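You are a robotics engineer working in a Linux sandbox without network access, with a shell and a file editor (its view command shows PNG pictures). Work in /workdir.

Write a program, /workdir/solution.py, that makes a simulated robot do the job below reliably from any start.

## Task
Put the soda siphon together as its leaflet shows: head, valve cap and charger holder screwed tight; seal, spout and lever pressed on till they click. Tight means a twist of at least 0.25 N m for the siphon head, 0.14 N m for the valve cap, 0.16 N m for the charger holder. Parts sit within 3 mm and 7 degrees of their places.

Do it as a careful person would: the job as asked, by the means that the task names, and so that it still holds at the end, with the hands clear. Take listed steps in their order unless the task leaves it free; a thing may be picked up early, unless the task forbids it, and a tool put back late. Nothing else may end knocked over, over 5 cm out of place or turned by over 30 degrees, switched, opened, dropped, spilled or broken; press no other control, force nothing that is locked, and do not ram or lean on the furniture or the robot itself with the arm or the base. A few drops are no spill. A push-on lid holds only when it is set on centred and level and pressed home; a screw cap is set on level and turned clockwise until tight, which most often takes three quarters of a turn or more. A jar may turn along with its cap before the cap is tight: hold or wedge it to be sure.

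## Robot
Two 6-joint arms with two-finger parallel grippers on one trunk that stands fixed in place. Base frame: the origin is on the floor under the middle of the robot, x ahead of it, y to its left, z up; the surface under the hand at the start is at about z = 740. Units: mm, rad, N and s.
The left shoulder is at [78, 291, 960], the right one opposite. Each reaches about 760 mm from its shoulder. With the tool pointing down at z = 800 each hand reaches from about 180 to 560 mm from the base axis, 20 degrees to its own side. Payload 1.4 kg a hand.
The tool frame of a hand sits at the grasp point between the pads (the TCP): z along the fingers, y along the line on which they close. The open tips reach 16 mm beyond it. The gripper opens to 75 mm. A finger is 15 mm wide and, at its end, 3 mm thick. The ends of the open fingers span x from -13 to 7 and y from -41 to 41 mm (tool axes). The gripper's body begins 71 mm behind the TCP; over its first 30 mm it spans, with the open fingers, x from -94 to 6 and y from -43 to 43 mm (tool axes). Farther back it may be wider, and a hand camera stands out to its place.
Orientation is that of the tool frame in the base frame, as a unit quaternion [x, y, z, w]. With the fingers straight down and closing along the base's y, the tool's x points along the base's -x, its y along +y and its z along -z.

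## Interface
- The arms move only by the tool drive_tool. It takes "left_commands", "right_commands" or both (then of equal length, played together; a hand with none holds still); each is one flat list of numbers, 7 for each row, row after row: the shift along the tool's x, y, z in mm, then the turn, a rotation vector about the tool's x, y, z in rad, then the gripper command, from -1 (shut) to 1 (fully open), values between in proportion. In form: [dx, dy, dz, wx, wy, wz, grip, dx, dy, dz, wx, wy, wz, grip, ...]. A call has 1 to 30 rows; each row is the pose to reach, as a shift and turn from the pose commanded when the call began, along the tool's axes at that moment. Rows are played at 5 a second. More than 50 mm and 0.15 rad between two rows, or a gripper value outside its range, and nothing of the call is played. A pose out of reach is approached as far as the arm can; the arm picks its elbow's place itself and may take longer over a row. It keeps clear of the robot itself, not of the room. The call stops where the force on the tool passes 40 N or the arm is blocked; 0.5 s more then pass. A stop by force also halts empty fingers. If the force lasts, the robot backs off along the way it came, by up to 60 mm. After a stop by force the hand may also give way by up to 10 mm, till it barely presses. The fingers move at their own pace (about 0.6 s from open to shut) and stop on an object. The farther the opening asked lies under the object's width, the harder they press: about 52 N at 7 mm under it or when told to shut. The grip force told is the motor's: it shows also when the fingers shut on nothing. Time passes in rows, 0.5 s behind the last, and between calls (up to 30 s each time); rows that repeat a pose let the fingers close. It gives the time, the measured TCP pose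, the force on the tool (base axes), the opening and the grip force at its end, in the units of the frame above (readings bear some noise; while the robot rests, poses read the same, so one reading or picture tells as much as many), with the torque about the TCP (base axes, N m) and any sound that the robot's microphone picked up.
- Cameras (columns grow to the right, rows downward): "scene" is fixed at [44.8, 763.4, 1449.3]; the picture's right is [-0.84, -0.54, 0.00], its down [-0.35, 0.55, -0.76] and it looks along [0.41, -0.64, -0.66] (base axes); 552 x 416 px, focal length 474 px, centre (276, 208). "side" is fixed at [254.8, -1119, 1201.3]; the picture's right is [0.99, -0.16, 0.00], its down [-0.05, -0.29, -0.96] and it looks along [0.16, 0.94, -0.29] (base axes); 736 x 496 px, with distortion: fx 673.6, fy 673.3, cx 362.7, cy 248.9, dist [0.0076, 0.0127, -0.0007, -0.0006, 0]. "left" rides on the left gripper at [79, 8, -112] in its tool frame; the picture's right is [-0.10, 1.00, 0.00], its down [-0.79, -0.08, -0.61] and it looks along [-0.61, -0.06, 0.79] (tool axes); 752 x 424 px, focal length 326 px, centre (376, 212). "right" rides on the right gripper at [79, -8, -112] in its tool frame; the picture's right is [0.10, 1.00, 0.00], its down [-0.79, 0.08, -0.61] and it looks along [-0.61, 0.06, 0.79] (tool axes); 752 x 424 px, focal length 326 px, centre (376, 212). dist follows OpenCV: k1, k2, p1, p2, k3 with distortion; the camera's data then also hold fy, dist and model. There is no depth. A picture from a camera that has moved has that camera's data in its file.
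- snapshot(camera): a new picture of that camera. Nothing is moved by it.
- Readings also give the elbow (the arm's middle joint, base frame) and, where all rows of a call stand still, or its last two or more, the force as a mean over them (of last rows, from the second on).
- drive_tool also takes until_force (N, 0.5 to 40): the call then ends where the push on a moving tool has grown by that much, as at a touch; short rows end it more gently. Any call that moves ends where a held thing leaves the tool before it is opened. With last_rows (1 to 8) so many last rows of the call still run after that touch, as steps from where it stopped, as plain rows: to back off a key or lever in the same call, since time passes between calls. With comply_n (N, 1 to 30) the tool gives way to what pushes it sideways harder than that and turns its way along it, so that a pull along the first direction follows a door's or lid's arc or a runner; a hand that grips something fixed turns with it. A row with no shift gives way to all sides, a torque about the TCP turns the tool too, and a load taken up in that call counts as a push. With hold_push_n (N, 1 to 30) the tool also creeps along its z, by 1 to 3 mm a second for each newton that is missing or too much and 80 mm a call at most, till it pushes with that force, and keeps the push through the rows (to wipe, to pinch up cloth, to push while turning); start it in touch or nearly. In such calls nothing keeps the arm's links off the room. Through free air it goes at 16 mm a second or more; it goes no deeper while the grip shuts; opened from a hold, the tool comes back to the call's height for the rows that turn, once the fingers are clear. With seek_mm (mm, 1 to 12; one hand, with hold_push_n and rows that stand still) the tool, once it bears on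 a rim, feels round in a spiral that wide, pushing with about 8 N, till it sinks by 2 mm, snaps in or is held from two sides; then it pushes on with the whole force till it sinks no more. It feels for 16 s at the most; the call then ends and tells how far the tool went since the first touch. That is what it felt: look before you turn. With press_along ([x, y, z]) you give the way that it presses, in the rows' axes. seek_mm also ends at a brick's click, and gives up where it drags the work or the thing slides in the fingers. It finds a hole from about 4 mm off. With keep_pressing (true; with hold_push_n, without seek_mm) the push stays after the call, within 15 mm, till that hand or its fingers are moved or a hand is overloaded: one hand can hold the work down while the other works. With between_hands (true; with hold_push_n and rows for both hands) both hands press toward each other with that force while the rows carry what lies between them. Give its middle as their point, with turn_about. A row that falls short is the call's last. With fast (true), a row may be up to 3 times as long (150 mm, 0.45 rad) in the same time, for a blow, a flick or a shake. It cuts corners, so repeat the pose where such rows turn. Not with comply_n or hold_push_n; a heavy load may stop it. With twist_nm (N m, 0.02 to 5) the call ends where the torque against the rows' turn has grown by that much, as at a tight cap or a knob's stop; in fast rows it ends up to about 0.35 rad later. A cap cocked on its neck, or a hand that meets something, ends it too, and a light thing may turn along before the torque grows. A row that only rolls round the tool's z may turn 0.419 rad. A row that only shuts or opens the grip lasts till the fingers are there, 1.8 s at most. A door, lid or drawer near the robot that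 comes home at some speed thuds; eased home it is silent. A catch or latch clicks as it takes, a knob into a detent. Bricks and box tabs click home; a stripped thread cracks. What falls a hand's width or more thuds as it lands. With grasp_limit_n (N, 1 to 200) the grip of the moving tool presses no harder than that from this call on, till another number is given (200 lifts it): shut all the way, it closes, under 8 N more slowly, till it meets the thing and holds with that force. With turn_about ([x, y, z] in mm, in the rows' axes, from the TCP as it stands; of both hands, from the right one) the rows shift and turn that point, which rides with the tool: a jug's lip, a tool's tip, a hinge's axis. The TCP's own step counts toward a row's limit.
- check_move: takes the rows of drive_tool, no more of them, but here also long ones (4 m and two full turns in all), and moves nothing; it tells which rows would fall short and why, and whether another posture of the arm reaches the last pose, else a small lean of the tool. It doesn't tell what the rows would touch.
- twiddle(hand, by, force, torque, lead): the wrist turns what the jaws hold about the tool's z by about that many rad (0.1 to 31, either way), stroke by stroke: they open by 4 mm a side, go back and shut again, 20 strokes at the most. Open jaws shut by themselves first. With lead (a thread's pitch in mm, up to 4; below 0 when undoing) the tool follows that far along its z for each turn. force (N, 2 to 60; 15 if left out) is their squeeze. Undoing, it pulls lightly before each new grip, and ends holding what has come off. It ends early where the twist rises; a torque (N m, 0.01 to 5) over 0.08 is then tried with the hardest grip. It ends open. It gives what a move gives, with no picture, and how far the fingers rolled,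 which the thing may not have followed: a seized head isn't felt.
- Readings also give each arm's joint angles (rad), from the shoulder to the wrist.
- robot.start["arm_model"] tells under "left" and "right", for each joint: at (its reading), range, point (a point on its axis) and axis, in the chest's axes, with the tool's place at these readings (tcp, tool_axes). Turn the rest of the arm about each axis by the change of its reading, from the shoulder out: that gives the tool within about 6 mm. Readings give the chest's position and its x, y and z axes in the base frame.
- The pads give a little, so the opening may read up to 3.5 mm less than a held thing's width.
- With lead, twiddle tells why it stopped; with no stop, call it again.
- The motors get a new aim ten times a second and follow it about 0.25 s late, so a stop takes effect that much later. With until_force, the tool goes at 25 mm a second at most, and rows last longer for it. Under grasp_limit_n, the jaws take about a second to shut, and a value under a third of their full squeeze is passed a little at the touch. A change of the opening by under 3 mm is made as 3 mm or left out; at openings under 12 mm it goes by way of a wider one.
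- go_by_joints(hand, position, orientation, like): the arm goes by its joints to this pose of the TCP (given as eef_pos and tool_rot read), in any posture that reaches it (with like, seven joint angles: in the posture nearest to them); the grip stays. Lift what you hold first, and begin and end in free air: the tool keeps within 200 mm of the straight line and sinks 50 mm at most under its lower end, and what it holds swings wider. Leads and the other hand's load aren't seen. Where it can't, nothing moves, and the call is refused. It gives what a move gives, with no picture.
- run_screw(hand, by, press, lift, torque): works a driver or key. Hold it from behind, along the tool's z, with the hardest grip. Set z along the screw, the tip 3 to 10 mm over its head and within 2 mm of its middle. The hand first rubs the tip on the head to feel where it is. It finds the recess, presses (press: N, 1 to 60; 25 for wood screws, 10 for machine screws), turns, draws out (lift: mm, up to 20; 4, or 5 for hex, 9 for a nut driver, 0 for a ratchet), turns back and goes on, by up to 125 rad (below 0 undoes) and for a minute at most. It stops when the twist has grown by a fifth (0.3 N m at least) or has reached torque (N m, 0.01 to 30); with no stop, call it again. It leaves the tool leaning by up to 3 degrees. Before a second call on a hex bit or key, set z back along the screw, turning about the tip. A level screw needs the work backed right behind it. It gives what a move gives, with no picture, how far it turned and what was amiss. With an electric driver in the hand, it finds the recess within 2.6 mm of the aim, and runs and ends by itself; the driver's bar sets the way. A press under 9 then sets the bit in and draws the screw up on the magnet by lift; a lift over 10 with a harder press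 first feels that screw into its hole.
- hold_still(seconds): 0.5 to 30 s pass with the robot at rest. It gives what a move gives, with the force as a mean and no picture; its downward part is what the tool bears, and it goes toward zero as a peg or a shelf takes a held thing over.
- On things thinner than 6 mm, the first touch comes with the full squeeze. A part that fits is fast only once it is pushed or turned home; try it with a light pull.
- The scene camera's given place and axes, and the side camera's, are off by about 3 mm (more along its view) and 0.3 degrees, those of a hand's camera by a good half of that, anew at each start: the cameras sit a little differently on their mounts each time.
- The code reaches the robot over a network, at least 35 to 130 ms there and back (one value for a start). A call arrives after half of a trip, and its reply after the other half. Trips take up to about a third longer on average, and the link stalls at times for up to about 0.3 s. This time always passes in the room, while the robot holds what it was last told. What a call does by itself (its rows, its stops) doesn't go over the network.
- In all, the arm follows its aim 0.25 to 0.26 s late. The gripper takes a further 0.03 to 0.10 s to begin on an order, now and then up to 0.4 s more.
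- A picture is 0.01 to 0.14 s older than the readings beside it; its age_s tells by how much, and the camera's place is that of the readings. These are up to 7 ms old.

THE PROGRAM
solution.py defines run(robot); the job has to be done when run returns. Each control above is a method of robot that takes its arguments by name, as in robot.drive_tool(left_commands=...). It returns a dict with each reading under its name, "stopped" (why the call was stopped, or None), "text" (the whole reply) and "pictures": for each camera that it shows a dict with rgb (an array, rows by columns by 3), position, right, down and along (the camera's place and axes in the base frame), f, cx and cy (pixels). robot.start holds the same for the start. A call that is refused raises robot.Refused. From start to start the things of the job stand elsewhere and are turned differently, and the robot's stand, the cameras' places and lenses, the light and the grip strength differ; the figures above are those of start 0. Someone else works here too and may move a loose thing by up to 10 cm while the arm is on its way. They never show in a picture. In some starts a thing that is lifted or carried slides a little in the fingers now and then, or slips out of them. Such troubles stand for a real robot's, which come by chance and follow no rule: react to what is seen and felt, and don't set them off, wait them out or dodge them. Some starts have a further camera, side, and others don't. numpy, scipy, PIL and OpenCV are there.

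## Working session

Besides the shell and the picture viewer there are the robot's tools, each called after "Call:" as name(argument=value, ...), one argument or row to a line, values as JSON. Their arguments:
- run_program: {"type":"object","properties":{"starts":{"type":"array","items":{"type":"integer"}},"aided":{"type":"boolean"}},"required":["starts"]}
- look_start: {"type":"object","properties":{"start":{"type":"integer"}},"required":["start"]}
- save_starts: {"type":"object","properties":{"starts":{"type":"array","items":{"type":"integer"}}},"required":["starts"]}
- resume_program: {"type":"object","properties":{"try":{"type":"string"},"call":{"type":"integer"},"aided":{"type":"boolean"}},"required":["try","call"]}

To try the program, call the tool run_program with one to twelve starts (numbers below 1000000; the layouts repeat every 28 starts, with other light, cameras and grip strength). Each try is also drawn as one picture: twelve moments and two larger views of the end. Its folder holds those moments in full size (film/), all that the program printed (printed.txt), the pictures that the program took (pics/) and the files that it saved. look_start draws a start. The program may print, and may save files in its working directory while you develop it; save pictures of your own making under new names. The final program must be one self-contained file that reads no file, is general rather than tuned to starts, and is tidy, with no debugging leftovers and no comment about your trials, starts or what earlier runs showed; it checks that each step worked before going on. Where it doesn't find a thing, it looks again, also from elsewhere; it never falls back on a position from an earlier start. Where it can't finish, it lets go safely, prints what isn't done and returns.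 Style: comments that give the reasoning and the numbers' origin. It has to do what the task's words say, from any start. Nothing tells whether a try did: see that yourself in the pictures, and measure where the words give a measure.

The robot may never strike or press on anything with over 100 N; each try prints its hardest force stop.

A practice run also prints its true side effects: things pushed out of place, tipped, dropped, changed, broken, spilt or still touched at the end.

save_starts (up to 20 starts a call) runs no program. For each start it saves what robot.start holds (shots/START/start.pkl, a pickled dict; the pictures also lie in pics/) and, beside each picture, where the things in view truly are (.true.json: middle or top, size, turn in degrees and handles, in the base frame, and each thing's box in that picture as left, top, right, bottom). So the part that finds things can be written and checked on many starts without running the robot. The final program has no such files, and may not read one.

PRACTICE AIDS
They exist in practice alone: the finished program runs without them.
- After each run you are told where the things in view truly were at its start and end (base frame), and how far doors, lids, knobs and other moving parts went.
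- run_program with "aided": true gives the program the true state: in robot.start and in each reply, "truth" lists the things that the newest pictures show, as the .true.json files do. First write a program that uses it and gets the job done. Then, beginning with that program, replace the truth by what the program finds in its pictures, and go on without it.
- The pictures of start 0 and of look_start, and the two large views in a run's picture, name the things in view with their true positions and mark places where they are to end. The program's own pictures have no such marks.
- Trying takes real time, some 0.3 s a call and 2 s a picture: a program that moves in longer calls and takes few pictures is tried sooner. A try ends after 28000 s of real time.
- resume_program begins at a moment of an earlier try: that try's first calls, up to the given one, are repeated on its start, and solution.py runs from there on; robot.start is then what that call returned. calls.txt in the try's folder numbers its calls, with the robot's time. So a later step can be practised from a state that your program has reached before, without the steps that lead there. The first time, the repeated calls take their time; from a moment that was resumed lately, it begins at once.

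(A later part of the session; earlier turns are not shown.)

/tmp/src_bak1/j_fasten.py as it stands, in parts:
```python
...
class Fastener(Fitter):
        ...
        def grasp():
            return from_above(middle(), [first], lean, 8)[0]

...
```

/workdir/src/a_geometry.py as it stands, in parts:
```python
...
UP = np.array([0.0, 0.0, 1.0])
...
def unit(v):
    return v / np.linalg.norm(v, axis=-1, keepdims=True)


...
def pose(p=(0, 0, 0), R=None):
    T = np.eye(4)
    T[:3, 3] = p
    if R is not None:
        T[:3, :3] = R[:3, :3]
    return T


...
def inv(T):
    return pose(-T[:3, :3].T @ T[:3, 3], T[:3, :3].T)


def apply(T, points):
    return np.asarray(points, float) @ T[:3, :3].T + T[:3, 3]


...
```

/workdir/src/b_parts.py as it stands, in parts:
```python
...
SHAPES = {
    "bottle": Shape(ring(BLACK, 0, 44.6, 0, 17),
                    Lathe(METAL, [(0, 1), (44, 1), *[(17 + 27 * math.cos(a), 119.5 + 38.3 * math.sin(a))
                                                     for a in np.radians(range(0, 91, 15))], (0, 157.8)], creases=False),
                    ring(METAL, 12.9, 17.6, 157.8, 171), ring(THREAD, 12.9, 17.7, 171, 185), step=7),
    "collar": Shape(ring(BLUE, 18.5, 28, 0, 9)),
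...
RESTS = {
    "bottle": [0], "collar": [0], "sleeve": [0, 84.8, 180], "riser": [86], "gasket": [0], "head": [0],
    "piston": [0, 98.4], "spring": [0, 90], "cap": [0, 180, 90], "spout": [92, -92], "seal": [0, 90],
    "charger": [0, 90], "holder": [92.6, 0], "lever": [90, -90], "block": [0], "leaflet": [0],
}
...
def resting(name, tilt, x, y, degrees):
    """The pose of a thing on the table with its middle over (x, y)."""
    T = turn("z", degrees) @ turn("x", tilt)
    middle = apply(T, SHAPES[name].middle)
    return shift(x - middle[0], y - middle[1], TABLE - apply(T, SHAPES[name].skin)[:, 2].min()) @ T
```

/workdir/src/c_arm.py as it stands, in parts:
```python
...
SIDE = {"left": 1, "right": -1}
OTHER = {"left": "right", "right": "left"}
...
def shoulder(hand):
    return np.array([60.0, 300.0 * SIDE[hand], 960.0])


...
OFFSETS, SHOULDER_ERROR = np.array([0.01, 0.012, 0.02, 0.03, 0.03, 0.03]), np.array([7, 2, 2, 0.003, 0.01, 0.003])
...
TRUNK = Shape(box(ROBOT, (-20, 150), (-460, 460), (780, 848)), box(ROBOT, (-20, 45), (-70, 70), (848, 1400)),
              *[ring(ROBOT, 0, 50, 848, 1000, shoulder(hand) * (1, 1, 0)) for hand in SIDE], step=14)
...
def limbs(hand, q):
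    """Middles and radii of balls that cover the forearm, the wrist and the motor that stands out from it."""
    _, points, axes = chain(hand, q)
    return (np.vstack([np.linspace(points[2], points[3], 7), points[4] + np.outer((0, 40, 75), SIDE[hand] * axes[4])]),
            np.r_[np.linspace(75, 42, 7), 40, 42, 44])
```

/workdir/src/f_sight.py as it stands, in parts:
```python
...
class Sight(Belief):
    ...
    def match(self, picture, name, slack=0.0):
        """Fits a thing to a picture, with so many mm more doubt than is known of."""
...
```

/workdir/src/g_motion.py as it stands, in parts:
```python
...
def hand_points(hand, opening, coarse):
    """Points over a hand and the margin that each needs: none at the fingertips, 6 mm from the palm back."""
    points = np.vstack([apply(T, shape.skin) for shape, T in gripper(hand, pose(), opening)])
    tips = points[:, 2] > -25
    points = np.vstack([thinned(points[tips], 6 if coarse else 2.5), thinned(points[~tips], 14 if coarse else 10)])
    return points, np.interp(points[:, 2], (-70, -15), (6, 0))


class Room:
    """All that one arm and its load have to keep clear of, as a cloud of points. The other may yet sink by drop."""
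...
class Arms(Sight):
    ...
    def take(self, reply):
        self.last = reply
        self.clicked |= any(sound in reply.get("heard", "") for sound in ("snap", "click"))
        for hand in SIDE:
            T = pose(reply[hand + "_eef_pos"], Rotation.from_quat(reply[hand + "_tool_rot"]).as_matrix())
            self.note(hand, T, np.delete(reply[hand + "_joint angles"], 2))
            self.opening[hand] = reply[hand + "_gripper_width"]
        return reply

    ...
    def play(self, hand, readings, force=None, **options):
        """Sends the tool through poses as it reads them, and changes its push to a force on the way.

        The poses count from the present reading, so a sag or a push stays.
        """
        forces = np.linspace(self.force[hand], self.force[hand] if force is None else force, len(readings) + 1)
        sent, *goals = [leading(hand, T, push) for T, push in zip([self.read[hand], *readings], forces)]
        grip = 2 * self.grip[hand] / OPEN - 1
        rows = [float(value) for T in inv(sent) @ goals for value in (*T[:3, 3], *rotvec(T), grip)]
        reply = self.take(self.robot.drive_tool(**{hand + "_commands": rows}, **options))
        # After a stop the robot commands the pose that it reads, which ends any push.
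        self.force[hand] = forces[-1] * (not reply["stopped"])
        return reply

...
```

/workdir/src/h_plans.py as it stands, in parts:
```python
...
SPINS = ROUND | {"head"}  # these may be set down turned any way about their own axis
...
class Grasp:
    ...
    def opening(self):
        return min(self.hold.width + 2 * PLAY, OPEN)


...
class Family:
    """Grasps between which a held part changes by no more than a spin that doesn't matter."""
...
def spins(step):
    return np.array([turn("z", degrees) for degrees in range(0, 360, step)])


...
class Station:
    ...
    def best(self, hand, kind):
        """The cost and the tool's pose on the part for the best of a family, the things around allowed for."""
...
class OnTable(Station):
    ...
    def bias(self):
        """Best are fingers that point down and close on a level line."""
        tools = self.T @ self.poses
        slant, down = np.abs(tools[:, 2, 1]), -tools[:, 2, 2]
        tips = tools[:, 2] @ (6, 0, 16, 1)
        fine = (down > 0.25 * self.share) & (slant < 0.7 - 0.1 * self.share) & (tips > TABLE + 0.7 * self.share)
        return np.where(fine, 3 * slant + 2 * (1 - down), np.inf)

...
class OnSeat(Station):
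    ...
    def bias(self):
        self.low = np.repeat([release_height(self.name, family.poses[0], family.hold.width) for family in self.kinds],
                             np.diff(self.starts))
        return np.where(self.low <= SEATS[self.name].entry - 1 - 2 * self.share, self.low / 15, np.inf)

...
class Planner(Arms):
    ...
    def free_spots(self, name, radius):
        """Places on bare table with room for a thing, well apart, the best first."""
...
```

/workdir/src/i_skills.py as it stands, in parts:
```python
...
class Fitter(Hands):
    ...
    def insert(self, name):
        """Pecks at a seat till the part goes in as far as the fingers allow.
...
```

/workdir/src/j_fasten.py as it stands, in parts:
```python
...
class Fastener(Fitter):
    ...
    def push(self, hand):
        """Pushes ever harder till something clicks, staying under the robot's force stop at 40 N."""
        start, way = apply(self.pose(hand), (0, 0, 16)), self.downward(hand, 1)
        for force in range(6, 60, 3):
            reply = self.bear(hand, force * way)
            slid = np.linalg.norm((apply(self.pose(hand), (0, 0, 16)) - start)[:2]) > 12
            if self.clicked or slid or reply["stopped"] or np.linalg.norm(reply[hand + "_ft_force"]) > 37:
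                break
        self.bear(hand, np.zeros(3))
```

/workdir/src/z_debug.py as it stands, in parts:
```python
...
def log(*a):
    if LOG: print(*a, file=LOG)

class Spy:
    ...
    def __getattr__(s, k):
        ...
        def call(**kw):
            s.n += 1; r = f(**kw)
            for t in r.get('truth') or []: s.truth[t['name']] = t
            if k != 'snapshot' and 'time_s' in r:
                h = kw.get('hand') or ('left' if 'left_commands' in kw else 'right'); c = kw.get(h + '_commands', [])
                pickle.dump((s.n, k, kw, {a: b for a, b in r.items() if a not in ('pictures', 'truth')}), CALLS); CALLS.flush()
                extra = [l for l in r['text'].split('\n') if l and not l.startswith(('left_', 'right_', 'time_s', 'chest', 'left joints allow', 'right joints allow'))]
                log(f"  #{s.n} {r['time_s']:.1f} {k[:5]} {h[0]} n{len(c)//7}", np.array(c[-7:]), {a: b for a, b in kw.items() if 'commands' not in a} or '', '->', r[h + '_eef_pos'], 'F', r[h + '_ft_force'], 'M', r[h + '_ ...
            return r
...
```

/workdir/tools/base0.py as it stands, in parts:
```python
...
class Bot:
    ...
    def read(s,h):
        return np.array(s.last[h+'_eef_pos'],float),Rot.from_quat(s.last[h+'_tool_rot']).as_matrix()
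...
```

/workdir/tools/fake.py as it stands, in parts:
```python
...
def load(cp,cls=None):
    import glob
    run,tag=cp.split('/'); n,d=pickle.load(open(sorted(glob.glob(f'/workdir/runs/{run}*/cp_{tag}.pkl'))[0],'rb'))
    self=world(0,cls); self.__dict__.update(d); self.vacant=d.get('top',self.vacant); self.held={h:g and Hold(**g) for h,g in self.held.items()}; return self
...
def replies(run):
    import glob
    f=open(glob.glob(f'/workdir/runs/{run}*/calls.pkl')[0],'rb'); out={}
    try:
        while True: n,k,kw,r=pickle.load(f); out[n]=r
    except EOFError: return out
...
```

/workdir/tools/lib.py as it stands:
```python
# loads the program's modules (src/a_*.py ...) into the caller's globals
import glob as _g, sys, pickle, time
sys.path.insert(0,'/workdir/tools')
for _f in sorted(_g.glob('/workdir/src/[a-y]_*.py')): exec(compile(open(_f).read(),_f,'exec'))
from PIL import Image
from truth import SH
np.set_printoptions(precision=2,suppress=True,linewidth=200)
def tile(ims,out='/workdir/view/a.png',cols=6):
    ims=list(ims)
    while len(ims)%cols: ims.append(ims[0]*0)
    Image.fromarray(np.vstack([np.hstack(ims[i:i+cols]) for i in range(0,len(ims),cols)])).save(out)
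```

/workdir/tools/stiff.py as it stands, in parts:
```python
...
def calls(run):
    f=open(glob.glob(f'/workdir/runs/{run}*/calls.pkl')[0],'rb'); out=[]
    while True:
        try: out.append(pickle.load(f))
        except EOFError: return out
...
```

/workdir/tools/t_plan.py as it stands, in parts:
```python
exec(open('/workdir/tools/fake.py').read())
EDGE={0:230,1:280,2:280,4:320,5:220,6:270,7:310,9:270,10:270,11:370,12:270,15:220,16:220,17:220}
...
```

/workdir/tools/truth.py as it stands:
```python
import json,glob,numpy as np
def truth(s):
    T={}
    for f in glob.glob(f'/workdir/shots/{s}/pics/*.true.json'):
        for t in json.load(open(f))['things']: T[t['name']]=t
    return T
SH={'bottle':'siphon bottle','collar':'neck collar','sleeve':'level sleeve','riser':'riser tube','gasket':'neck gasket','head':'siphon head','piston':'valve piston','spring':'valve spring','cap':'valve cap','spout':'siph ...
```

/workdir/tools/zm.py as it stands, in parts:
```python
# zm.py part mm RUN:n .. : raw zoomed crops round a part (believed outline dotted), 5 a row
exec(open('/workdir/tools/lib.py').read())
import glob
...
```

```bash
cd /workdir; cat > /tmp/q7.py <<'EOF'
exec(open('/workdir/tools/fake.py').read())
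w=load('045_start2892/672_mount_piston'); R=replies('045_start2892'); tree=cKDTree(TRUNK.skin)
print('piston',w.pose('piston')[:3,3], 'errors',(w.errors['right'][:6]*OFFSETS).round(3), w.errors['right'][6:12]*SHOULDER_ERROR)
for n,r in R.items():
    if "robot's body" in r['text'] and n<720:
        w.take(r); out=[]
        for T in (w.read['right'],w.pose('right')):
            pts,m=hand_points('right',round(w.opening['right']),False); P=apply(T,pts); d,i=tree.query(P); k=d.argmin(); out+=[round(d[k]),pts[k].round(),P[k].round()]
        mid,rad=limbs('right',w.q['right']); dl=tree.query(mid)[0]-rad
        print(n,w.q['right'].round(2),w.read['right'][:3,3],round(w.opening['right']),*out,dl.round().min())
# closest approach to the trunk in all other replies
import glob
res=[]
for d in sorted(glob.glob('/workdir/runs/04[25]*')):
    run=d.split('/')[-1]; last={}
    for n,r in replies(run).items():
        for h in SIDE:
            p=np.array(r[h+'_eef_pos'])
            if p[0]<300 and p[2]<950 and "robot's body" not in r['text'] and (h not in last or np.linalg.norm(p-last[h])>10):
                last[h]=p; T=pose(p,Rotation.from_quat(r[h+'_tool_rot']).as_matrix()); pts,m=hand_points(h,round(r[h+'_gripper_width']),True); P=apply(T,pts); dd=tree.query(P)[0]; k=dd.argmin(); res.append((round(dd[k]),run[-4:],n,pts[k].round().tolist(),P[k].round().tolist()))
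for x in sorted(res)[:10]: print(x)
EOF
OPENBLAS_NUM_THREADS=1 python /tmp/q7.py
```

```text
piston [ 234.62 -363.14  739.97] errors [ 0.    0.01 -0.01  0.01 -0.01 -0.01] [ 7.39 -1.07 -0.7  -0.   -0.02  0.  ]
668 [-0.53 -0.16  2.62  0.69  1.25 -1.56] [ 220.  -382.1  823.6] 75 21 [  2.  52. -29.] [ 170. -365.  851.] 25 [  6.  60. -49.] [ 164. -367.  868.] 82.0
669 [-0.53 -0.16  2.62  0.69  1.25 -1.56] [ 220.  -382.1  823.6] 75 21 [  2.  52. -29.] [ 170. -365.  851.] 25 [  6.  60. -49.] [ 164. -367.  868.] 82.0
671 [-0.53 -0.16  2.62  0.68  1.25 -1.55] [ 220.5 -380.7  823.4] 19 42 [  1.  30. -48.] [ 186. -379.  869.] 48 [  1.  30. -48.] [ 193. -377.  869.] 82.0
673 [-0.57 -0.21  2.57  0.78  1.24 -1.6 ] [ 217.8 -387.6  839.4] 75 22 [  6.  49. -23.] [ 169. -373.  859.] 28 [  6.  50. -24.] [ 175. -371.  860.] 89.0
674 [-0.55 -0.19  2.61  0.72  1.24 -1.59] [ 218.3 -383.5  829.5] 75 19 [  6.  50. -24.] [ 168. -369.  850.] 26 [  6.  50. -24.] [ 175. -367.  850.] 83.0
675 [-0.55 -0.19  2.61  0.72  1.24 -1.59] [ 218.2 -383.5  829.5] 75 19 [  6.  50. -24.] [ 168. -369.  850.] 25 [  6.  50. -24.] [ 175. -367.  850.] 83.0
677 [-0.55 -0.19  2.61  0.72  1.24 -1.59] [ 218.  -383.5  829. ] 19 42 [  1.  28. -43.] [ 186. -381.  869.] 48 [  1.  28. -43.] [ 193. -379.  869.] 83.0
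686 [-0.54 -0.13  2.58  0.75  1.25 -1.75] [ 221.8 -382.4  825.3] 74 21 [  6.  50. -24.] [ 171. -377.  846.] 27 [  6.  60. -50.] [ 165. -379.  870.] 87.0
687 [-0.54 -0.13  2.58  0.74  1.25 -1.75] [ 222.5 -382.4  824.6] 74 21 [  2.  51. -29.] [ 171. -374.  852.] 27 [  6.  60. -50.] [ 166. -380.  870.] 87.0
689 [-0.54 -0.13  2.58  0.74  1.24 -1.75] [ 222.  -381.9  824.5] 19 45 [  1.  30. -48.] [ 188. -386.  870.] 50 [  1.  30. -48.] [ 195. -384.  870.] 87.0
694 [-0.54 -0.13  2.59  0.74  1.25 -1.73] [ 220.5 -382.7  824.3] 19 44 [  1.  28. -43.] [ 189. -385.  865.] 49 [  1.  30. -48.] [ 194. -384.  870.] 86.0
699 [-0.53 -0.16  2.6   0.73  1.25 -1.66] [ 219.4 -382.3  826.5] 19 43 [  1.  28. -43.] [ 188. -383.  867.] 49 [  1.  30. -48.] [ 192. -381.  872.] 84.0
708 [-0.96  0.39  2.25  0.88  1.25  0.68] [ 225.2 -399.1  824.4] 75 19 [-49. -49. -61.] [ 167. -464.  855.] 27 [-49. -49. -61.] [ 176. -463.  854.] 91.0
709 [-0.96  0.39  2.25  0.88  1.25  0.68] [ 225.2 -399.1  824.4] 75 19 [-49. -49. -61.] [ 167. -464.  855.] 27 [-49. -49. -61.] [ 176. -463.  854.] 91.0
711 [-0.96  0.4   2.25  0.88  1.24  0.68] [ 225.3 -398.7  823.8] 19 24 [-57. -48. -68.] [ 167. -474.  856.] 31 [-57. -48. -68.] [ 176. -473.  855.] 90.0
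(16, '2889', 67, [102.0, 1.0, -117.0], [164.0, -108.0, 855.0])
(19, '2892', 691, [6.0, 50.0, -24.0], [169.0, -377.0, 847.0])
(19, '2892', 696, [6.0, 50.0, -24.0], [169.0, -373.0, 848.0])
(28, '2889', 65, [102.0, 1.0, -117.0], [162.0, -106.0, 873.0])
(32, '2889', 71, [102.0, 1.0, -117.0], [165.0, -109.0, 876.0])
(34, '2893', 61, [105.0, 5.0, -129.0], [180.0, 91.0, 862.0])
(36, '2861', 59, [-100.0, -48.0, -70.0], [186.0, -134.0, 847.0])
(39, '2894', 401, [6.0, -40.0, 14.0], [188.0, 95.0, 856.0])
(39, '2894', 438, [105.0, -5.0, -129.0], [84.0, -0.0, 983.0])
(40, '2892', 685, [6.0, 37.0, 12.0], [186.0, -369.0, 865.0])
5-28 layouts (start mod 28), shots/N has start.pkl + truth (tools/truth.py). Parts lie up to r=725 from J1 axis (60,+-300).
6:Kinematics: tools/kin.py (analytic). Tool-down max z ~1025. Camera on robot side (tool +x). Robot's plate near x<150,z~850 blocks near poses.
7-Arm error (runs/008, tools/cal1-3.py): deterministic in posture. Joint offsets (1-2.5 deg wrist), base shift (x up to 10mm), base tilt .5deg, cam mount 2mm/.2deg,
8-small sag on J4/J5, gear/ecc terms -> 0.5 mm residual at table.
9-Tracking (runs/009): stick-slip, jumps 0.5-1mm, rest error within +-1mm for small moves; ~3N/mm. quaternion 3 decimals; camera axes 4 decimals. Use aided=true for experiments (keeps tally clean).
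--
```

```bash
cd /workdir; c() { n=$(grep -n -m1 "can't be set down" runs/045_start$1/log.txt | cut -d: -f1); sed -n "$((n-$2)),$((n+1))p" runs/045_start$1/log.txt | sed -E 's/ +/ /g; s/\[ /[/g; s/ drive//; s/ sd \[.*//; s/ M \[[^]]*\]//' | cut -c1-150; }; echo 2884; c 2884 14; echo 2887; c 2887 22; echo 2890; c 2890 8; echo 2893; c 2893 8
```

```text
2884
CHECKPOINT 953_insert_spout 953
>> insert spout
 #954 look l seen HEAD SPOUT | spout rel [-0.71 2.59 27.07 1.34 -0.49]
 #955 look r seen HEAD hol sea cap SPOUT | spout rel [-2.34 5.9 25.58 5.87 -8.8 ]
!! insert the left arm can't reach where it should
!! mount the left arm can't reach where it should
>> back_off
 #956 1579.1 l n3 [0. 0. 0. 0. 0. 0. -1.] -> [394.2, 169.4, 985.7] F [-0.4, 0.9, 1.2] w 15.1 30.4 
 #957 1580.1 l n2 [-0. -0.01 0.01 -0. -0. -0. -1. ] -> [394.2, 169.4, 985.7] F [0.1, 0.7, 1.6] w 15.1 30.0 
>> recover
CHECKPOINT 957_mount_spout 957
>> mount spout
>> carry spout
>> set_down spout
!! set_down the spout can't be set down
!! carry the spout can't be set down
2887
 #44 125.8 l n2 [1. -0.11 0.08 0. 0. 0. 0.31] -> [603.9, 201.0, 922.5] F [-2.9, 1.4, -1.4] w 49.0 0.1 
 #45 126.8 l n2 [-0.46 0.07 -0.44 0. 0. 0. 0.31] -> [604.5, 200.8, 923.6] F [-3.1, 0.4, -1.8] w 49.0 0.0 
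 #46 128.2 l n3 [0. 0. 0. 0. 0. 0. -1.] {'grasp_limit_n': 200} -> [604.3, 201.0, 923.9] F [8.6, -0.2, 1.5] w 35.2 50.2 
 #47 129.9 l n6 [-13.13 -1.05 -21.13 0. -0. 0. -1. ] -> [596.9, 202.2, 943.3] F [-8.8, 1.7, -8.6] w 35.2 49.8 
 #48 131.3 l n4 [-8.57 0.73 -0.77 0. 0. 0. -1. ] -> [603.7, 201.1, 947.9] F [-10.5, 1.7, -8.8] w 35.2 50.5 
 #49 look l seen hol BOTTLE 
>> set_down bottle
 #50 134.0 l n4 [0. 0. -70. 0. 0. 0. -1.] -> [570.7, 214.3, 1005.1] F [8.3, -0.4, -3.9] w 35.2 50.3 
 #51 138.6 l n20 [160.37 -403.91 -72.15 0.01 -0.03 -0.02 -1. ] -> [290.3, -123.7, 1003.2] F [3.6, -5.7, -4.3] w 35.2 49.3 
 #52 140.0 l n4 [-6.39 -3.63 66.09 0.01 -0. -0.03 -1. ] -> [328.7, -139.1, 953.0] F [-5.0, 8.3, -9.0] w 35.2 50.1 
 #53 look l seen hol BOTTLE cap pis 
 #54 142.3 l n6 [11.72 2.63 21.41 0.01 0.01 0. -1. ] -> [330.4, -139.9, 929.3] F [0.7, -2.2, -4.9] w 35.2 50.1 
 #55 143.9 l n5 [2.81 0.4 4.66 0. 0. 0. -1. ] -> [333.0, -141.4, 926.9] F [1.6, -4.8, 1.2] w 35.2 50.1 
 #56 146.8 l n12 [-15.79 -2.38 -25.4 0. 0. 0. -1. ] -> [331.5, -140.3, 953.7] F [-3.3, 5.7, -8.4] w 35.2 49.4 
!! set_down the bottle doesn't come down on the table
!! move_bottle the bottle doesn't come down on the table
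>> back_off
 #57 148.0 l n3 [0. 0. 0. 0. 0. 0. -1.] -> [331.5, -140.4, 953.8] F [-2.7, 5.7, -8.0] w 35.2 49.8 
>> recover
CHECKPOINT 57_move_bottle_ 57
>> move_bottle
>> set_down bottle
!! set_down the bottle can't be set down
!! move_bottle the bottle can't be set down
2890
 #824 1365.6 l n15 [-97.65 -4.73 7.74 -0.01 -0.07 1.06 1. ] -> [418.5, 15.1, 1025.8] F [1.6, 0.3, 2.8] w 74.9 0.0 
 #825 1369.3 l n15 [-73.27 59.4 18.48 -0.05 -0.04 0.97 1. ] -> [493.6, -39.4, 1052.3] F [-6.2, 3.6, -3.0] w 74.9 0.1 
 #826 look l seen lev | spring rel [-29.86 -313.68 55.2 -35.35 23.29]
 #823 look l seen HEAD BOTTLE sea cap | spring rel [-38.98 -318.47 55.63 -35.36 23.28]
 #826 look l seen HEAD lev | spring rel [-39.33 -318.33 55.72 -35.38 23.25]
CHECKPOINT 826_mount_spring 826
>> mount spring
>> set_down spring
!! set_down the spring can't be set down
!! mount the spring can't be set down
2893
 #1383 2162.7 r n3 [0.56 -0.26 2.47 0. 0. 0. -1. ] -> [335.7, -228.0, 990.5] F [-4.0, -2.1, 12.6] w 30.9 28.1 
PECK cap False aim [-0.05 1.09] from [-1.71 1.09 11.7 0.17 0.4 ] to [-1.33 1. 9.09 0.22 0.27]
!! insert the cap doesn't go in
!! mount the cap doesn't go in
>> back_off
 #1384 2163.9 r n3 [0. 0. 0. 0. 0. 0. -1.] -> [335.7, -228.0, 990.4] F [-3.0, -2.5, 12.3] w 30.9 28.5 
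 #1385 2165.6 r n5 [-5. -0.14 -12.02 0. -0. -0. -1. ] -> [338.2, -226.9, 998.3] F [-3.7, -1.4, -1.6] w 30.9 28.8 
>> set_down cap
!! set_down the cap can't be set down
>> back_off
```

```bash
cd /workdir; cat > /tmp/q8.py <<'EOF'
exec(open('/workdir/tools/fake.py').read())
import glob
for cp,name in (('045_start2884/957_mount_spout','spout'),('045_start2887/57_move_bottle_','bottle'),('045_start2890/826_mount_spring','spring'),('045_start2893/*_insert_cap','cap')):
    w=load(cp); hand=w.parent[name]; grasp=inv(w.local[name]); print(cp,hand,'grasp z-axis in part',grasp[:3,2],'y',grasp[:3,1],'at',grasp[:3,3], 'vacant', w.vacant.sum())
    spots=list(itertools.islice(w.free_spots(name,SHAPES[name].radius),6)); print(' spots',np.array(spots).tolist())
    room=Room(w,hand,OTHER[hand])
    for tilt in RESTS[name]:
      for spot in spots[:3]:
        out=[]
        for deg in range(0,360,60):
            fam=Family(w.held[hand],0,spins(10 if name in SPINS else 360)@grasp); st=OnTable(w,{hand:room},name,resting(name,tilt,*spot,deg),[fam],0.2)
            tools=st.T@st.poses
            out.append((np.isfinite(st.bias()).sum(),np.isfinite(st.costs[hand]).sum(),round(st.best(hand,0)[0],1)))
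        print('  ',tilt,spot,[tuple(map(float,o)) for o in out[:4]],'tips',(tools[:,2]@(6,0,16,1)).max().round(1),'down',(-tools[:,2,2]).max().round(2),'slant',np.abs(tools[:,2,1]).min().round(2))
EOF
OPENBLAS_NUM_THREADS=1 python /tmp/q8.py 2>&1 | cut -c1-200
```

```text
045_start2884/957_mount_spout left grasp z-axis in part [0.01 0.98 0.19] y [-1.    0.01  0.03] at [-0.03 -7.43  8.33] vacant 5452
 spots [[390, -60], [470, -10], [300, -40], [460, -120], [520, 70], [370, -150]]
   92 [390 -60] [(0.0, 0.0, inf), (0.0, 0.0, inf), (0.0, 0.0, inf), (0.0, 0.0, inf)] tips 757.6 down -0.97 slant 0.01
   92 [470 -10] [(0.0, 0.0, inf), (0.0, 0.0, inf), (0.0, 0.0, inf), (0.0, 0.0, inf)] tips 757.6 down -0.97 slant 0.01
   92 [300 -40] [(0.0, 0.0, inf), (0.0, 0.0, inf), (0.0, 0.0, inf), (0.0, 0.0, inf)] tips 757.6 down -0.97 slant 0.01
   -92 [390 -60] [(0.0, 0.0, inf), (0.0, 0.0, inf), (0.0, 0.0, inf), (0.0, 0.0, inf)] tips 738.7 down 0.99 slant 0.01
   -92 [470 -10] [(0.0, 0.0, inf), (0.0, 0.0, inf), (0.0, 0.0, inf), (0.0, 0.0, inf)] tips 738.7 down 0.99 slant 0.01
   -92 [300 -40] [(0.0, 0.0, inf), (0.0, 0.0, inf), (0.0, 0.0, inf), (0.0, 0.0, inf)] tips 738.7 down 0.99 slant 0.01
045_start2887/57_move_bottle_ left grasp z-axis in part [ 0.48 -0.15 -0.86] y [ 0.3   0.95 -0.  ] at [ -1.59   0.6  180.26] vacant 4765
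 spots [[630, 600], [720, 600]]
   0 [630 600] [(36.0, 0.0, inf), (36.0, 0.0, inf), (36.0, 0.0, inf), (36.0, 0.0, inf)] tips 903.4 down 0.86 slant 0.0
   0 [720 600] [(36.0, 0.0, inf), (36.0, 0.0, inf), (36.0, 0.0, inf), (36.0, 0.0, inf)] tips 903.4 down 0.86 slant 0.0
045_start2890/826_mount_spring right grasp z-axis in part [ 0.32 -0.46 -0.83] y [-0.77 -0.63  0.05] at [-3.94  4.61 14.52] vacant 5648
 spots [[410, 0], [390, 90], [480, 60], [300, 100], [290, -30], [460, 150]]
   0 [410   0] [(36.0, 10.0, inf), (36.0, 10.0, inf), (36.0, 10.0, inf), (36.0, 10.0, inf)] tips 744.6 down 0.83 slant 0.05
   0 [390  90] [(36.0, 7.0, inf), (36.0, 7.0, inf), (36.0, 7.0, inf), (36.0, 7.0, inf)] tips 744.6 down 0.83 slant 0.05
   0 [480  60] [(36.0, 3.0, inf), (36.0, 3.0, inf), (36.0, 3.0, inf), (36.0, 3.0, inf)] tips 744.6 down 0.83 slant 0.05
   90 [410   0] [(1.0, 1.0, inf), (1.0, 0.0, inf), (1.0, 0.0, inf), (1.0, 0.0, inf)] tips 753.6 down 0.56 slant 0.01
   90 [390  90] [(1.0, 1.0, inf), (1.0, 0.0, inf), (1.0, 0.0, inf), (1.0, 0.0, inf)] tips 753.6 down 0.56 slant 0.01
   90 [480  60] [(1.0, 0.0, inf), (1.0, 0.0, inf), (1.0, 0.0, inf), (1.0, 0.0, inf)] tips 753.6 down 0.56 slant 0.01
045_start2893/*_insert_cap right grasp z-axis in part [ 0.7  -0.31 -0.64] y [ 0.39  0.92 -0.01] at [-2.47  1.22 14.82] vacant 4841
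 spots [[430, 0], [420, 90], [480, -80], [340, 140], [510, 50], [460, -170]]
   0 [430   0] [(0.0, 0.0, inf), (0.0, 0.0, inf), (0.0, 0.0, inf), (0.0, 0.0, inf)] tips 739.9 down 0.64 slant 0.01
   0 [420  90] [(0.0, 0.0, inf), (0.0, 0.0, inf), (0.0, 0.0, inf), (0.0, 0.0, inf)] tips 739.9 down 0.64 slant 0.01
   0 [480 -80] [(0.0, 0.0, inf), (0.0, 0.0, inf), (0.0, 0.0, inf), (0.0, 0.0, inf)] tips 739.9 down 0.64 slant 0.01
   180 [430   0] [(0.0, 0.0, inf), (0.0, 0.0, inf), (0.0, 0.0, inf), (0.0, 0.0, inf)] tips 755.1 down -0.64 slant 0.01
   180 [420  90] [(0.0, 0.0, inf), (0.0, 0.0, inf), (0.0, 0.0, inf), (0.0, 0.0, inf)] tips 755.1 down -0.64 slant 0.01
   180 [480 -80] [(0.0, 0.0, inf), (0.0, 0.0, inf), (0.0, 0.0, inf), (0.0, 0.0, inf)] tips 755.1 down -0.64 slant 0.01
   90 [430   0] [(8.0, 8.0, inf), (8.0, 1.0, inf), (8.0, 0.0, inf), (8.0, 0.0, inf)] tips 761.6 down 0.76 slant 0.05
   90 [420  90] [(8.0, 0.0, inf), (8.0, 1.0, inf), (8.0, 0.0, inf), (8.0, 0.0, inf)] tips 761.6 down 0.76 slant 0.05
   90 [480 -80] [(8.0, 7.0, 2.3), (8.0, 0.0, inf), (8.0, 0.0, inf), (8.0, 0.0, inf)] tips 761.6 down 0.76 slant 0.05
```

```bash
cd /workdir; cat > /tmp/q9.py <<'EOF'
exec(open('/workdir/tools/lib.py').read())
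import glob,re
out=[]
for d in sorted(glob.glob('/workdir/runs/045*')):
    f=open(d+'/calls.pkl','rb'); C={}
    try:
        while True: n,k,kw,r=pickle.load(f); C[n]=(kw,r)
    except EOFError: pass
    ns=sorted(C); prev=dict(zip(ns[1:],ns)); last=0
    for l in open(d+'/log.txt'):
        if m:=re.match(r'  #(\d+) \d',l): last=int(m[1])
        if l.startswith('PECK'):
            _,name,ok=l.split()[:3]; seq=[]; n=last
            while n in prev and n-prev[n]==1:
                kw,r=C[n]; h='left' if 'left_commands' in kw else 'right'; r0=C[prev[n]][1]
                c=Rotation.from_quat(r0[h+'_tool_rot']).apply(kw[h+'_commands'][-7:-4])
                if c[2]>-1.45 or np.abs(c[:2]).max()>0.55: break
                dp=np.subtract(r[h+'_eef_pos'],r0[h+'_eef_pos']); seq.insert(0,(c,dp,r[h+'_ft_force'][2],r0[h+'_ft_force'][2])); n=prev[n]
            if seq: out.append((d[-4:],name,ok=='True',seq))
pickle.dump(out,open('/tmp/pecks.pkl','wb'))
def show(o):
    lag=np.cumsum([dp[2]-c[2] for c,dp,_,_ in o[3]]); side=np.cumsum([dp[:2]-c[:2] for c,dp,_,_ in o[3]],axis=0)
    print(o[0],o[1][:6].ljust(6),'ok' if o[2] else '--','F0 %4.1f'%o[3][0][3],'lag',' '.join('%.1f'%x for x in lag[:7]),'| F',' '.join('%.0f'%x[2] for x in o[3][:7]),'| side',' '.join('%.1f'%x for x in np.linalg.norm(side,axis=1)[:7]))
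good=[o for o in out if o[2]]; bad=[o for o in out if not o[2]]
print(len(good),len(bad))
for o in good[::3]: show(o)
for o in bad[::14]: show(o)
EOF
OPENBLAS_NUM_THREADS=1 python /tmp/q9.py
```

```text
69 353
2884 collar ok F0 -1.8 lag 1.3 1.5 2.2 2.4 3.3 2.5 2.6 | F 2 2 1 -1 2 1 1 | side 0.7 0.7 0.4 0.7 0.2 0.3 0.2
2884 gasket ok F0  1.9 lag 0.6 1.2 1.8 2.6 | F 1 2 4 4 | side 0.2 1.4 0.5 0.7
2884 spring ok F0 -1.9 lag 1.7 0.2 0.9 0.3 -0.8 0.3 | F 2 2 3 2 1 1 | side 0.6 1.3 1.5 1.6 1.2 1.3
2886 sleeve ok F0  1.1 lag -0.0 0.5 0.8 0.7 1.6 0.6 1.8 | F 2 1 1 2 2 2 2 | side 0.3 0.7 0.5 0.8 0.5 1.1 0.6
2886 head   ok F0 -0.1 lag 0.1 -0.4 | F 2 1 | side 0.9 1.4
2886 cap    ok F0 -1.3 lag 0.7 -0.2 -0.7 | F 2 1 3 | side 0.4 0.9 0.9
2886 seal   ok F0  2.7 lag 0.8 2.3 2.4 | F 2 2 2 | side 0.1 1.0 0.9
2886 lever  ok F0  1.1 lag -0.5 0.2 0.5 -0.5 | F 1 2 1 1 | side 0.1 0.7 0.7 1.2
2888 riser  ok F0  0.6 lag -0.0 0.4 2.3 2.2 2.1 1.6 1.2 | F 2 0 1 2 2 -0 2 | side 0.5 1.1 1.2 1.3 1.2 1.6 1.4
2889 collar ok F0 -0.8 lag 0.3 | F 0 | side 1.1
2889 gasket ok F0 -1.0 lag 0.5 1.2 1.5 | F 1 2 4 | side 0.6 1.2 1.1
2889 spring ok F0  2.0 lag -1.5 -1.4 -2.3 -2.2 | F 2 2 1 2 | side 1.5 1.8 2.2 1.6
2890 riser  ok F0 -0.7 lag -0.3 0.6 1.5 0.7 1.2 1.4 2.4 | F 1 2 1 1 2 1 1 | side 1.1 1.3 1.0 1.7 1.6 1.4 1.6
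2890 piston ok F0  1.6 lag -0.3 -0.1 -1.0 0.1 0.1 -0.4 0.3 | F 1 1 -0 1 2 2 1 | side 0.5 0.6 0.7 0.8 1.1 1.3 1.1
2890 spout  ok F0  0.6 lag 0.7 1.6 2.4 1.6 1.2 | F 2 3 2 3 2 | side 0.6 1.1 1.3 0.7 0.8
2890 holder ok F0 -0.2 lag 0.6 0.6 -0.2 0.2 0.2 0.4 -0.3 | F 1 2 2 2 2 2 1 | side 0.7 0.4 0.5 0.4 0.2 0.3 0.4
2891 riser  ok F0 -0.7 lag 0.0 -0.6 0.4 -0.0 0.1 1.0 0.7 | F 2 2 1 1 2 3 2 | side 0.3 0.7 1.1 0.2 0.8 1.0 0.7
2891 piston ok F0  1.1 lag 0.3 0.4 1.0 -0.1 0.6 0.8 1.6 | F 0 2 2 -1 1 1 1 | side 0.6 0.3 0.3 0.2 1.0 0.9 0.4
2892 collar ok F0  2.2 lag 0.7 0.2 -0.6 0.5 0.2 -1.3 -0.3 | F 2 1 2 3 3 2 2 | side 0.8 0.9 1.5 1.1 1.6 1.5 1.2
2892 gasket ok F0 -1.4 lag 1.6 3.3 3.0 | F 0 7 4 | side 0.5 0.6 1.9
2892 head   ok F0  0.5 lag 0.7 1.1 1.1 1.5 1.4 0.4 0.9 | F 0 1 1 0 1 -0 0 | side 0.2 0.9 1.1 1.3 0.7 0.2 0.4
2893 riser  ok F0  0.7 lag -0.7 -0.4 -0.7 -0.6 -1.1 -0.3 -0.7 | F 2 0 3 2 2 2 1 | side 0.9 0.7 0.7 1.7 1.0 1.7 1.3
2893 piston ok F0  1.7 lag 0.7 -0.1 0.0 0.1 0.6 0.4 0.7 | F 2 1 2 2 1 1 2 | side 0.8 1.0 1.6 1.6 1.2 1.6 1.5
2884 collar -- F0  0.0 lag 2.0 3.0 4.5 | F 2 2 6 | side 1.4 2.1 2.5
2884 cap    -- F0  8.4 lag 2.3 4.5 | F 12 12 | side 1.5 4.8
2886 head   -- F0 -1.8 lag -0.1 1.8 3.9 | F 2 2 6 | side 0.9 0.5 1.7
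2886 spring -- F0 -3.4 lag 1.2 2.5 4.7 | F 1 8 12 | side 0.8 0.9 1.0
2886 seal   -- F0 -1.9 lag 1.4 3.0 5.3 | F 2 3 6 | side 0.5 0.4 0.4
2886 seal   -- F0 -3.0 lag 2.5 3.2 5.4 | F -0 2 2 | side 0.8 0.9 1.6
2886 lever  -- F0 -0.9 lag 2.2 3.3 4.8 | F 1 2 4 | side 0.6 0.3 0.8
2888 head   -- F0 -1.2 lag 1.8 3.3 5.4 | F 5 6 9 | side 0.2 0.5 1.1
2888 head   -- F0  3.0 lag 1.7 3.7 5.3 | F 6 8 13 | side 1.1 1.4 1.7
2889 head   -- F0 -1.8 lag 1.4 3.4 5.1 | F 3 4 2 | side 0.7 1.0 0.9
2889 spring -- F0 -3.1 lag 0.3 2.9 5.0 | F 4 6 8 | side 0.0 3.9 6.3
2890 gasket -- F0  1.1 lag 1.1 2.9 4.7 | F 2 6 5 | side 1.4 2.1 2.2
2890 head   -- F0 -0.7 lag 1.9 3.9 | F 3 8 | side 0.7 1.2
2891 spring -- F0 -2.7 lag 0.8 3.4 5.6 | F 4 6 9 | side 0.2 3.7 6.3
2891 cap    -- F0  3.1 lag 2.5 4.5 | F 7 7 | side 0.8 2.8
2891 cap    -- F0  0.2 lag 2.2 4.9 | F 4 5 | side 0.9 3.0
2891 cap    -- F0  1.7 lag 2.6 4.6 | F 5 7 | side 0.9 3.1
2891 cap    -- F0  0.9 lag 2.0 4.1 | F 5 8 | side 0.4 1.0
2891 cap    -- F0  7.0 lag 1.7 3.6 5.4 | F 11 12 13 | side 0.6 0.1 0.8
2892 sleeve -- F0 -2.4 lag 1.6 3.5 5.5 | F 6 10 14 | side 0.8 0.9 1.9
2893 sleeve -- F0  2.9 lag 2.2 4.3 | F 4 5 | side 1.0 0.9
2893 spring -- F0 -3.2 lag 0.7 2.9 4.2 | F 6 9 14 | side 1.1 1.5 1.6
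2893 cap    -- F0 -0.3 lag 2.1 4.6 | F 6 7 | side 1.3 3.8
2893 cap    -- F0 -1.5 lag 0.7 3.2 5.4 | F 3 6 7 | side 0.1 1.3 4.1
2893 cap    -- F0 -1.6 lag 2.0 3.7 5.8 | F 5 10 13 | side 0.1 0.5 0.9
2894 sleeve -- F0 -2.1 lag 0.6 2.4 3.5 | F 6 8 9 | side 1.0 2.0 6.9
```

```bash
cd /workdir; cat > /tmp/q10.py <<'EOF'
exec(open('/workdir/tools/lib.py').read())
import glob,re
# all small moves in free air: response (dp) against this and the previous command, in radial/tangential/vertical axes
X=[];Y=[];tag=[]
for d in sorted(glob.glob('/workdir/runs/045*')):
    f=open(d+'/calls.pkl','rb'); C={}
    try:
        while True: n,k,kw,r=pickle.load(f); C[n]=(kw,r)
    except EOFError: pass
    ns=sorted(C); prev=dict(zip(ns[1:],ns)); last=0
    for l in open(d+'/log.txt'):
        if m:=re.match(r'  #(\d+) \d',l): last=int(m[1])
        if l.startswith('PECK') and l.split()[2]=='True' and l.split()[1] in('piston','riser','holder','sleeve','collar','spring','charger'):
            n=last; seq=[]
            while n in prev and n-prev[n]==1 and len(seq)<14:
                kw,r=C[n]; h='left' if 'left_commands' in kw else 'right'; r0=C[prev[n]][1]
                c=Rotation.from_quat(r0[h+'_tool_rot']).apply(kw[h+'_commands'][-7:-4]); dp=np.subtract(r[h+'_eef_pos'],r0[h+'_eef_pos'])
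                rad=unit((np.array(r[h+'_eef_pos'])-shoulder(h))*(1,1,0)); B=np.array([rad,np.cross(UP,rad),UP])
                seq.insert(0,(B@c,B@dp)); n=prev[n]
            if l.split()[1] in('piston','riser') and len(tag)<9:
                tag.append(1); e=np.cumsum([dp-c for c,dp in seq],axis=0)
                print(d[-4:],l.split()[1]); print('  cz ',' '.join('%5.1f'%c[2] for c,_ in seq)); 
                for k,s in enumerate(('rad','tan','z  ')): print('  '+s,' '.join('%5.1f'%x for x in e[:,k]))
EOF
OPENBLAS_NUM_THREADS=1 python /tmp/q10.py
```

```text
2884 riser
  cz   -2.5  -2.5  -2.5  -2.5  -2.5  -2.5  -8.0  -8.0  -2.5  -8.0  -2.5  -8.0  -7.5  -1.5
  rad  -0.0  -0.8  -1.0   0.2   0.4  -0.8  -0.0  -0.7   0.0  -0.4   0.0   0.5   0.6   0.3
  tan  -1.1  -0.2  -0.8  -0.1  -0.3  -0.8  -0.8   0.9  -0.9  -0.4  -1.4  -0.4  -0.1  -0.5
  z     0.5   0.2  -0.1  -0.4  -1.1  -1.6  -1.4  -1.0  -1.5  -0.7  -1.5  -1.7  -0.6  -0.5
2884 piston
  cz   -2.9  -0.3  -0.3  -0.2  -2.5  -2.5  -2.5  -2.5  -2.5  -2.5  -2.5
  rad  -0.5  -0.8  -1.1  -0.9  -1.2  -1.2  -1.0  -1.4  -0.5  -0.4  -1.1
  tan   0.2   0.4  -0.0   0.5   0.4   1.0   0.6   0.8  -0.2   0.1   0.4
  z     0.3   0.6   0.7   1.0  -1.2  -1.0  -0.9  -1.5   0.7   0.5  -1.3
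2886 riser
  cz   -2.5  -8.0  -8.0  -2.5  -8.0  -8.0  -8.0  -8.0  -8.0  -8.0  -8.0  -8.0  -8.0  -1.5
  rad  -0.1   0.2   0.1  -0.5  -0.4   0.4  -0.0   0.8   0.4  -0.1   0.3   0.6   1.0   0.9
  tan   0.5   0.1   0.9   1.4   0.8   0.7   1.2   1.2   0.5   0.5   0.8   1.0   0.3   0.3
  z    -0.4  -0.5   0.1  -0.9  -0.9  -1.1  -0.8  -0.5  -0.8  -0.3  -0.4  -0.8  -0.9  -1.0
2886 piston
  cz   -0.6  -0.6  -2.5  -2.5  -2.5  -2.5  -2.5  -2.5  -2.5
  rad  -0.4  -0.4  -0.7  -0.6  -0.5  -0.5  -0.6  -0.5  -0.4
  tan   0.3   0.1   0.3   0.4   0.2   0.4  -0.1   0.0   0.0
  z     0.5  -0.0   0.1   0.6  -0.3  -0.5  -1.0  -0.0  -0.1
2888 riser
  cz   -2.5  -2.5  -2.5  -2.5  -2.5  -2.5  -8.0  -2.5  -8.0  -2.5  -2.5  -2.5  -2.5  -6.1
  rad   0.4   0.9   0.3  -0.0   0.5   0.7   0.4   0.3   0.7   1.4   1.3   0.4   0.5   0.9
  tan   0.1  -0.0   0.0  -0.2  -0.4  -0.5  -0.2  -0.3  -0.2  -0.1  -0.0  -0.0  -0.2  -0.6
  z    -0.2   0.1  -0.4  -0.5   0.1  -1.0  -0.0  -1.1   0.3  -0.1  -0.0  -0.2  -0.9  -0.8
2889 riser
  cz   -8.0  -2.5  -2.5  -2.5  -8.0  -8.0  -2.5  -2.5  -8.0  -8.0  -8.0  -8.0  -2.3  -1.5
  rad   0.7   0.4   0.3   0.0   0.1   0.1   0.5   0.4   1.2   0.6   0.3   0.5   0.6   0.7
  tan  -0.5  -1.2  -0.2  -1.0  -0.1  -1.0  -0.9  -0.7  -1.1  -1.3  -0.9  -0.8  -0.7  -1.2
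  z     0.7   0.6   1.0   0.2   0.2   1.2   1.2   0.8   0.4   0.0   0.4   0.0   0.9   0.5
2889 piston
  cz   -2.4   0.4   0.4  -2.5  -2.5  -2.5  -2.5  -2.5  -2.5  -2.5
  rad   0.3   0.3   0.3   0.3   0.3   0.0   0.0  -0.2   0.5  -0.0
  tan  -0.1  -0.2  -0.3  -0.7  -0.4  -0.6  -0.4  -0.8  -1.0  -0.7
  z    -1.1  -1.5  -1.8  -1.5  -2.1  -1.7  -1.9  -2.0  -1.3  -1.7
2890 riser
  cz   -2.5  -2.5  -2.5  -2.5  -2.5  -2.5  -2.5  -2.5  -2.5  -2.5  -2.5  -2.5  -8.0  -1.5
  rad   0.2   0.8   0.5   0.8   0.1   0.7   1.1   0.3   0.8   0.4   0.4   1.1   1.5   1.2
  tan  -0.5  -0.4  -0.4  -0.0  -0.4   0.3   0.0  -0.6  -0.3  -0.3  -0.2  -0.5  -0.6  -0.8
  z     0.8  -0.1   1.1   0.2   0.6   0.7   0.1   0.1   0.0   0.7   0.7  -0.3  -0.4   0.2
2890 piston
  cz   -2.5  -2.5  -2.5  -2.5  -2.5  -2.5  -2.5  -1.7
  rad  -0.2  -0.6  -0.7  -0.7  -1.0  -1.3  -1.1  -1.0
  tan  -0.4  -0.3  -0.0  -0.4  -0.4  -0.3  -0.1  -0.0
  z    -0.3  -0.1  -1.0   0.1   0.1  -0.4   0.3   0.3
```

```bash
cd /workdir; cat > /tmp/q11.py <<'EOF'
exec(open('/workdir/tools/lib.py').read())
import glob,re
rows=[]
for d in sorted(glob.glob('/workdir/runs/04[25]*')):
    f=open(d+'/calls.pkl','rb'); C={}
    try:
        while True: n,k,kw,r=pickle.load(f); C[n]=(kw,r)
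    except EOFError: pass
    ns=sorted(C)
    for a,n in zip(ns,ns[1:]):
        kw,r=C[n]; h='left' if 'left_commands' in kw else 'right'; r0=C[a][1]; cm=np.array(kw[h+'_commands'][-7:])
        c=Rotation.from_quat(r0[h+'_tool_rot']).apply(cm[:3]); dp=np.subtract(r[h+'_eef_pos'],r0[h+'_eef_pos'])
        if np.linalg.norm(c)>9 or np.abs(cm[3:6]).max()>1e-4 or np.linalg.norm(r[h+'_ft_force'])>4.5 or r[h+'_eef_pos'][2]<900: continue
        rad=unit((np.array(r[h+'_eef_pos'])-shoulder(h))*(1,1,0)); B=np.array([rad,np.cross(UP,rad),UP]); rows.append(np.r_[B@c,B@dp,len(kw[h+'_commands'])//7, abs(r[h+'_gripper_width']-r0[h+'_gripper_width'])])
R=np.array(rows); print(len(R))
for lab,m in (('no move',np.linalg.norm(R[:,:3],axis=1)<0.02),('<0.6',(np.linalg.norm(R[:,:3],axis=1)>0.02)&(np.linalg.norm(R[:,:3],axis=1)<0.6)),('0.6-1.4',(np.linalg.norm(R[:,:3],axis=1)>0.6)&(np.linalg.norm(R[:,:3],axis=1)<1.4)),('down 2.5',np.abs(R[:,2]+2.5)<0.1),('down 2.5, tan cmd<.1',(np.abs(R[:,2]+2.5)<0.1)&(np.abs(R[:,1])<0.1)),('down 8',np.abs(R[:,2]+8)<0.1)):
    S=R[m]; print(lab,len(S),'sd dp-c',(S[:,3:6]-S[:,:3]).std(axis=0).round(2),'mean',(S[:,3:6]-S[:,:3]).mean(axis=0).round(2),'sd dp',S[:,3:6].std(axis=0).round(2),'slope',[round(np.polyfit(S[:,k],S[:,3+k],1)[0],2) for k in range(2)] if S[:,0].std()>0.01 else '', 'still',(np.abs(S[:,3:6])<0.11).mean(axis=0).round(2))
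EOF
OPENBLAS_NUM_THREADS=1 python /tmp/q11.py
```

```text
5465
no move 512 sd dp-c [1.32 0.47 1.09] mean [0.24 0.04 0.1 ] sd dp [1.32 0.47 1.09] slope  still [0.37 0.4  0.42]
<0.6 1217 sd dp-c [0.37 0.36 0.41] mean [-0.02 -0.02 -0.05] sd dp [0.4  0.44 0.45] slope [np.float64(0.67), np.float64(1.11)] still [0.53 0.46 0.58]
0.6-1.4 1230 sd dp-c [0.56 0.42 0.56] mean [-0.01  0.   -0.2 ] sd dp [0.62 0.57 0.68] slope [np.float64(0.64), np.float64(1.05)] still [0.31 0.24 0.33]
down 2.5 1577 sd dp-c [0.57 0.48 0.9 ] mean [-0.04  0.01  0.35] sd dp [0.64 0.56 0.9 ] slope [np.float64(1.29), np.float64(1.84)] still [0.18 0.17 0.02]
down 2.5, tan cmd<.1 741 sd dp-c [0.6  0.43 0.88] mean [-0.08  0.03  0.4 ] sd dp [0.68 0.44 0.88] slope [np.float64(1.39), np.float64(2.07)] still [0.2  0.2  0.01]
down 8 316 sd dp-c [0.62 0.57 2.37] mean [ 0.02 -0.    1.39] sd dp [0.71 0.67 2.37] slope [np.float64(1.53), np.float64(2.08)] still [0.14 0.15 0.05]
```

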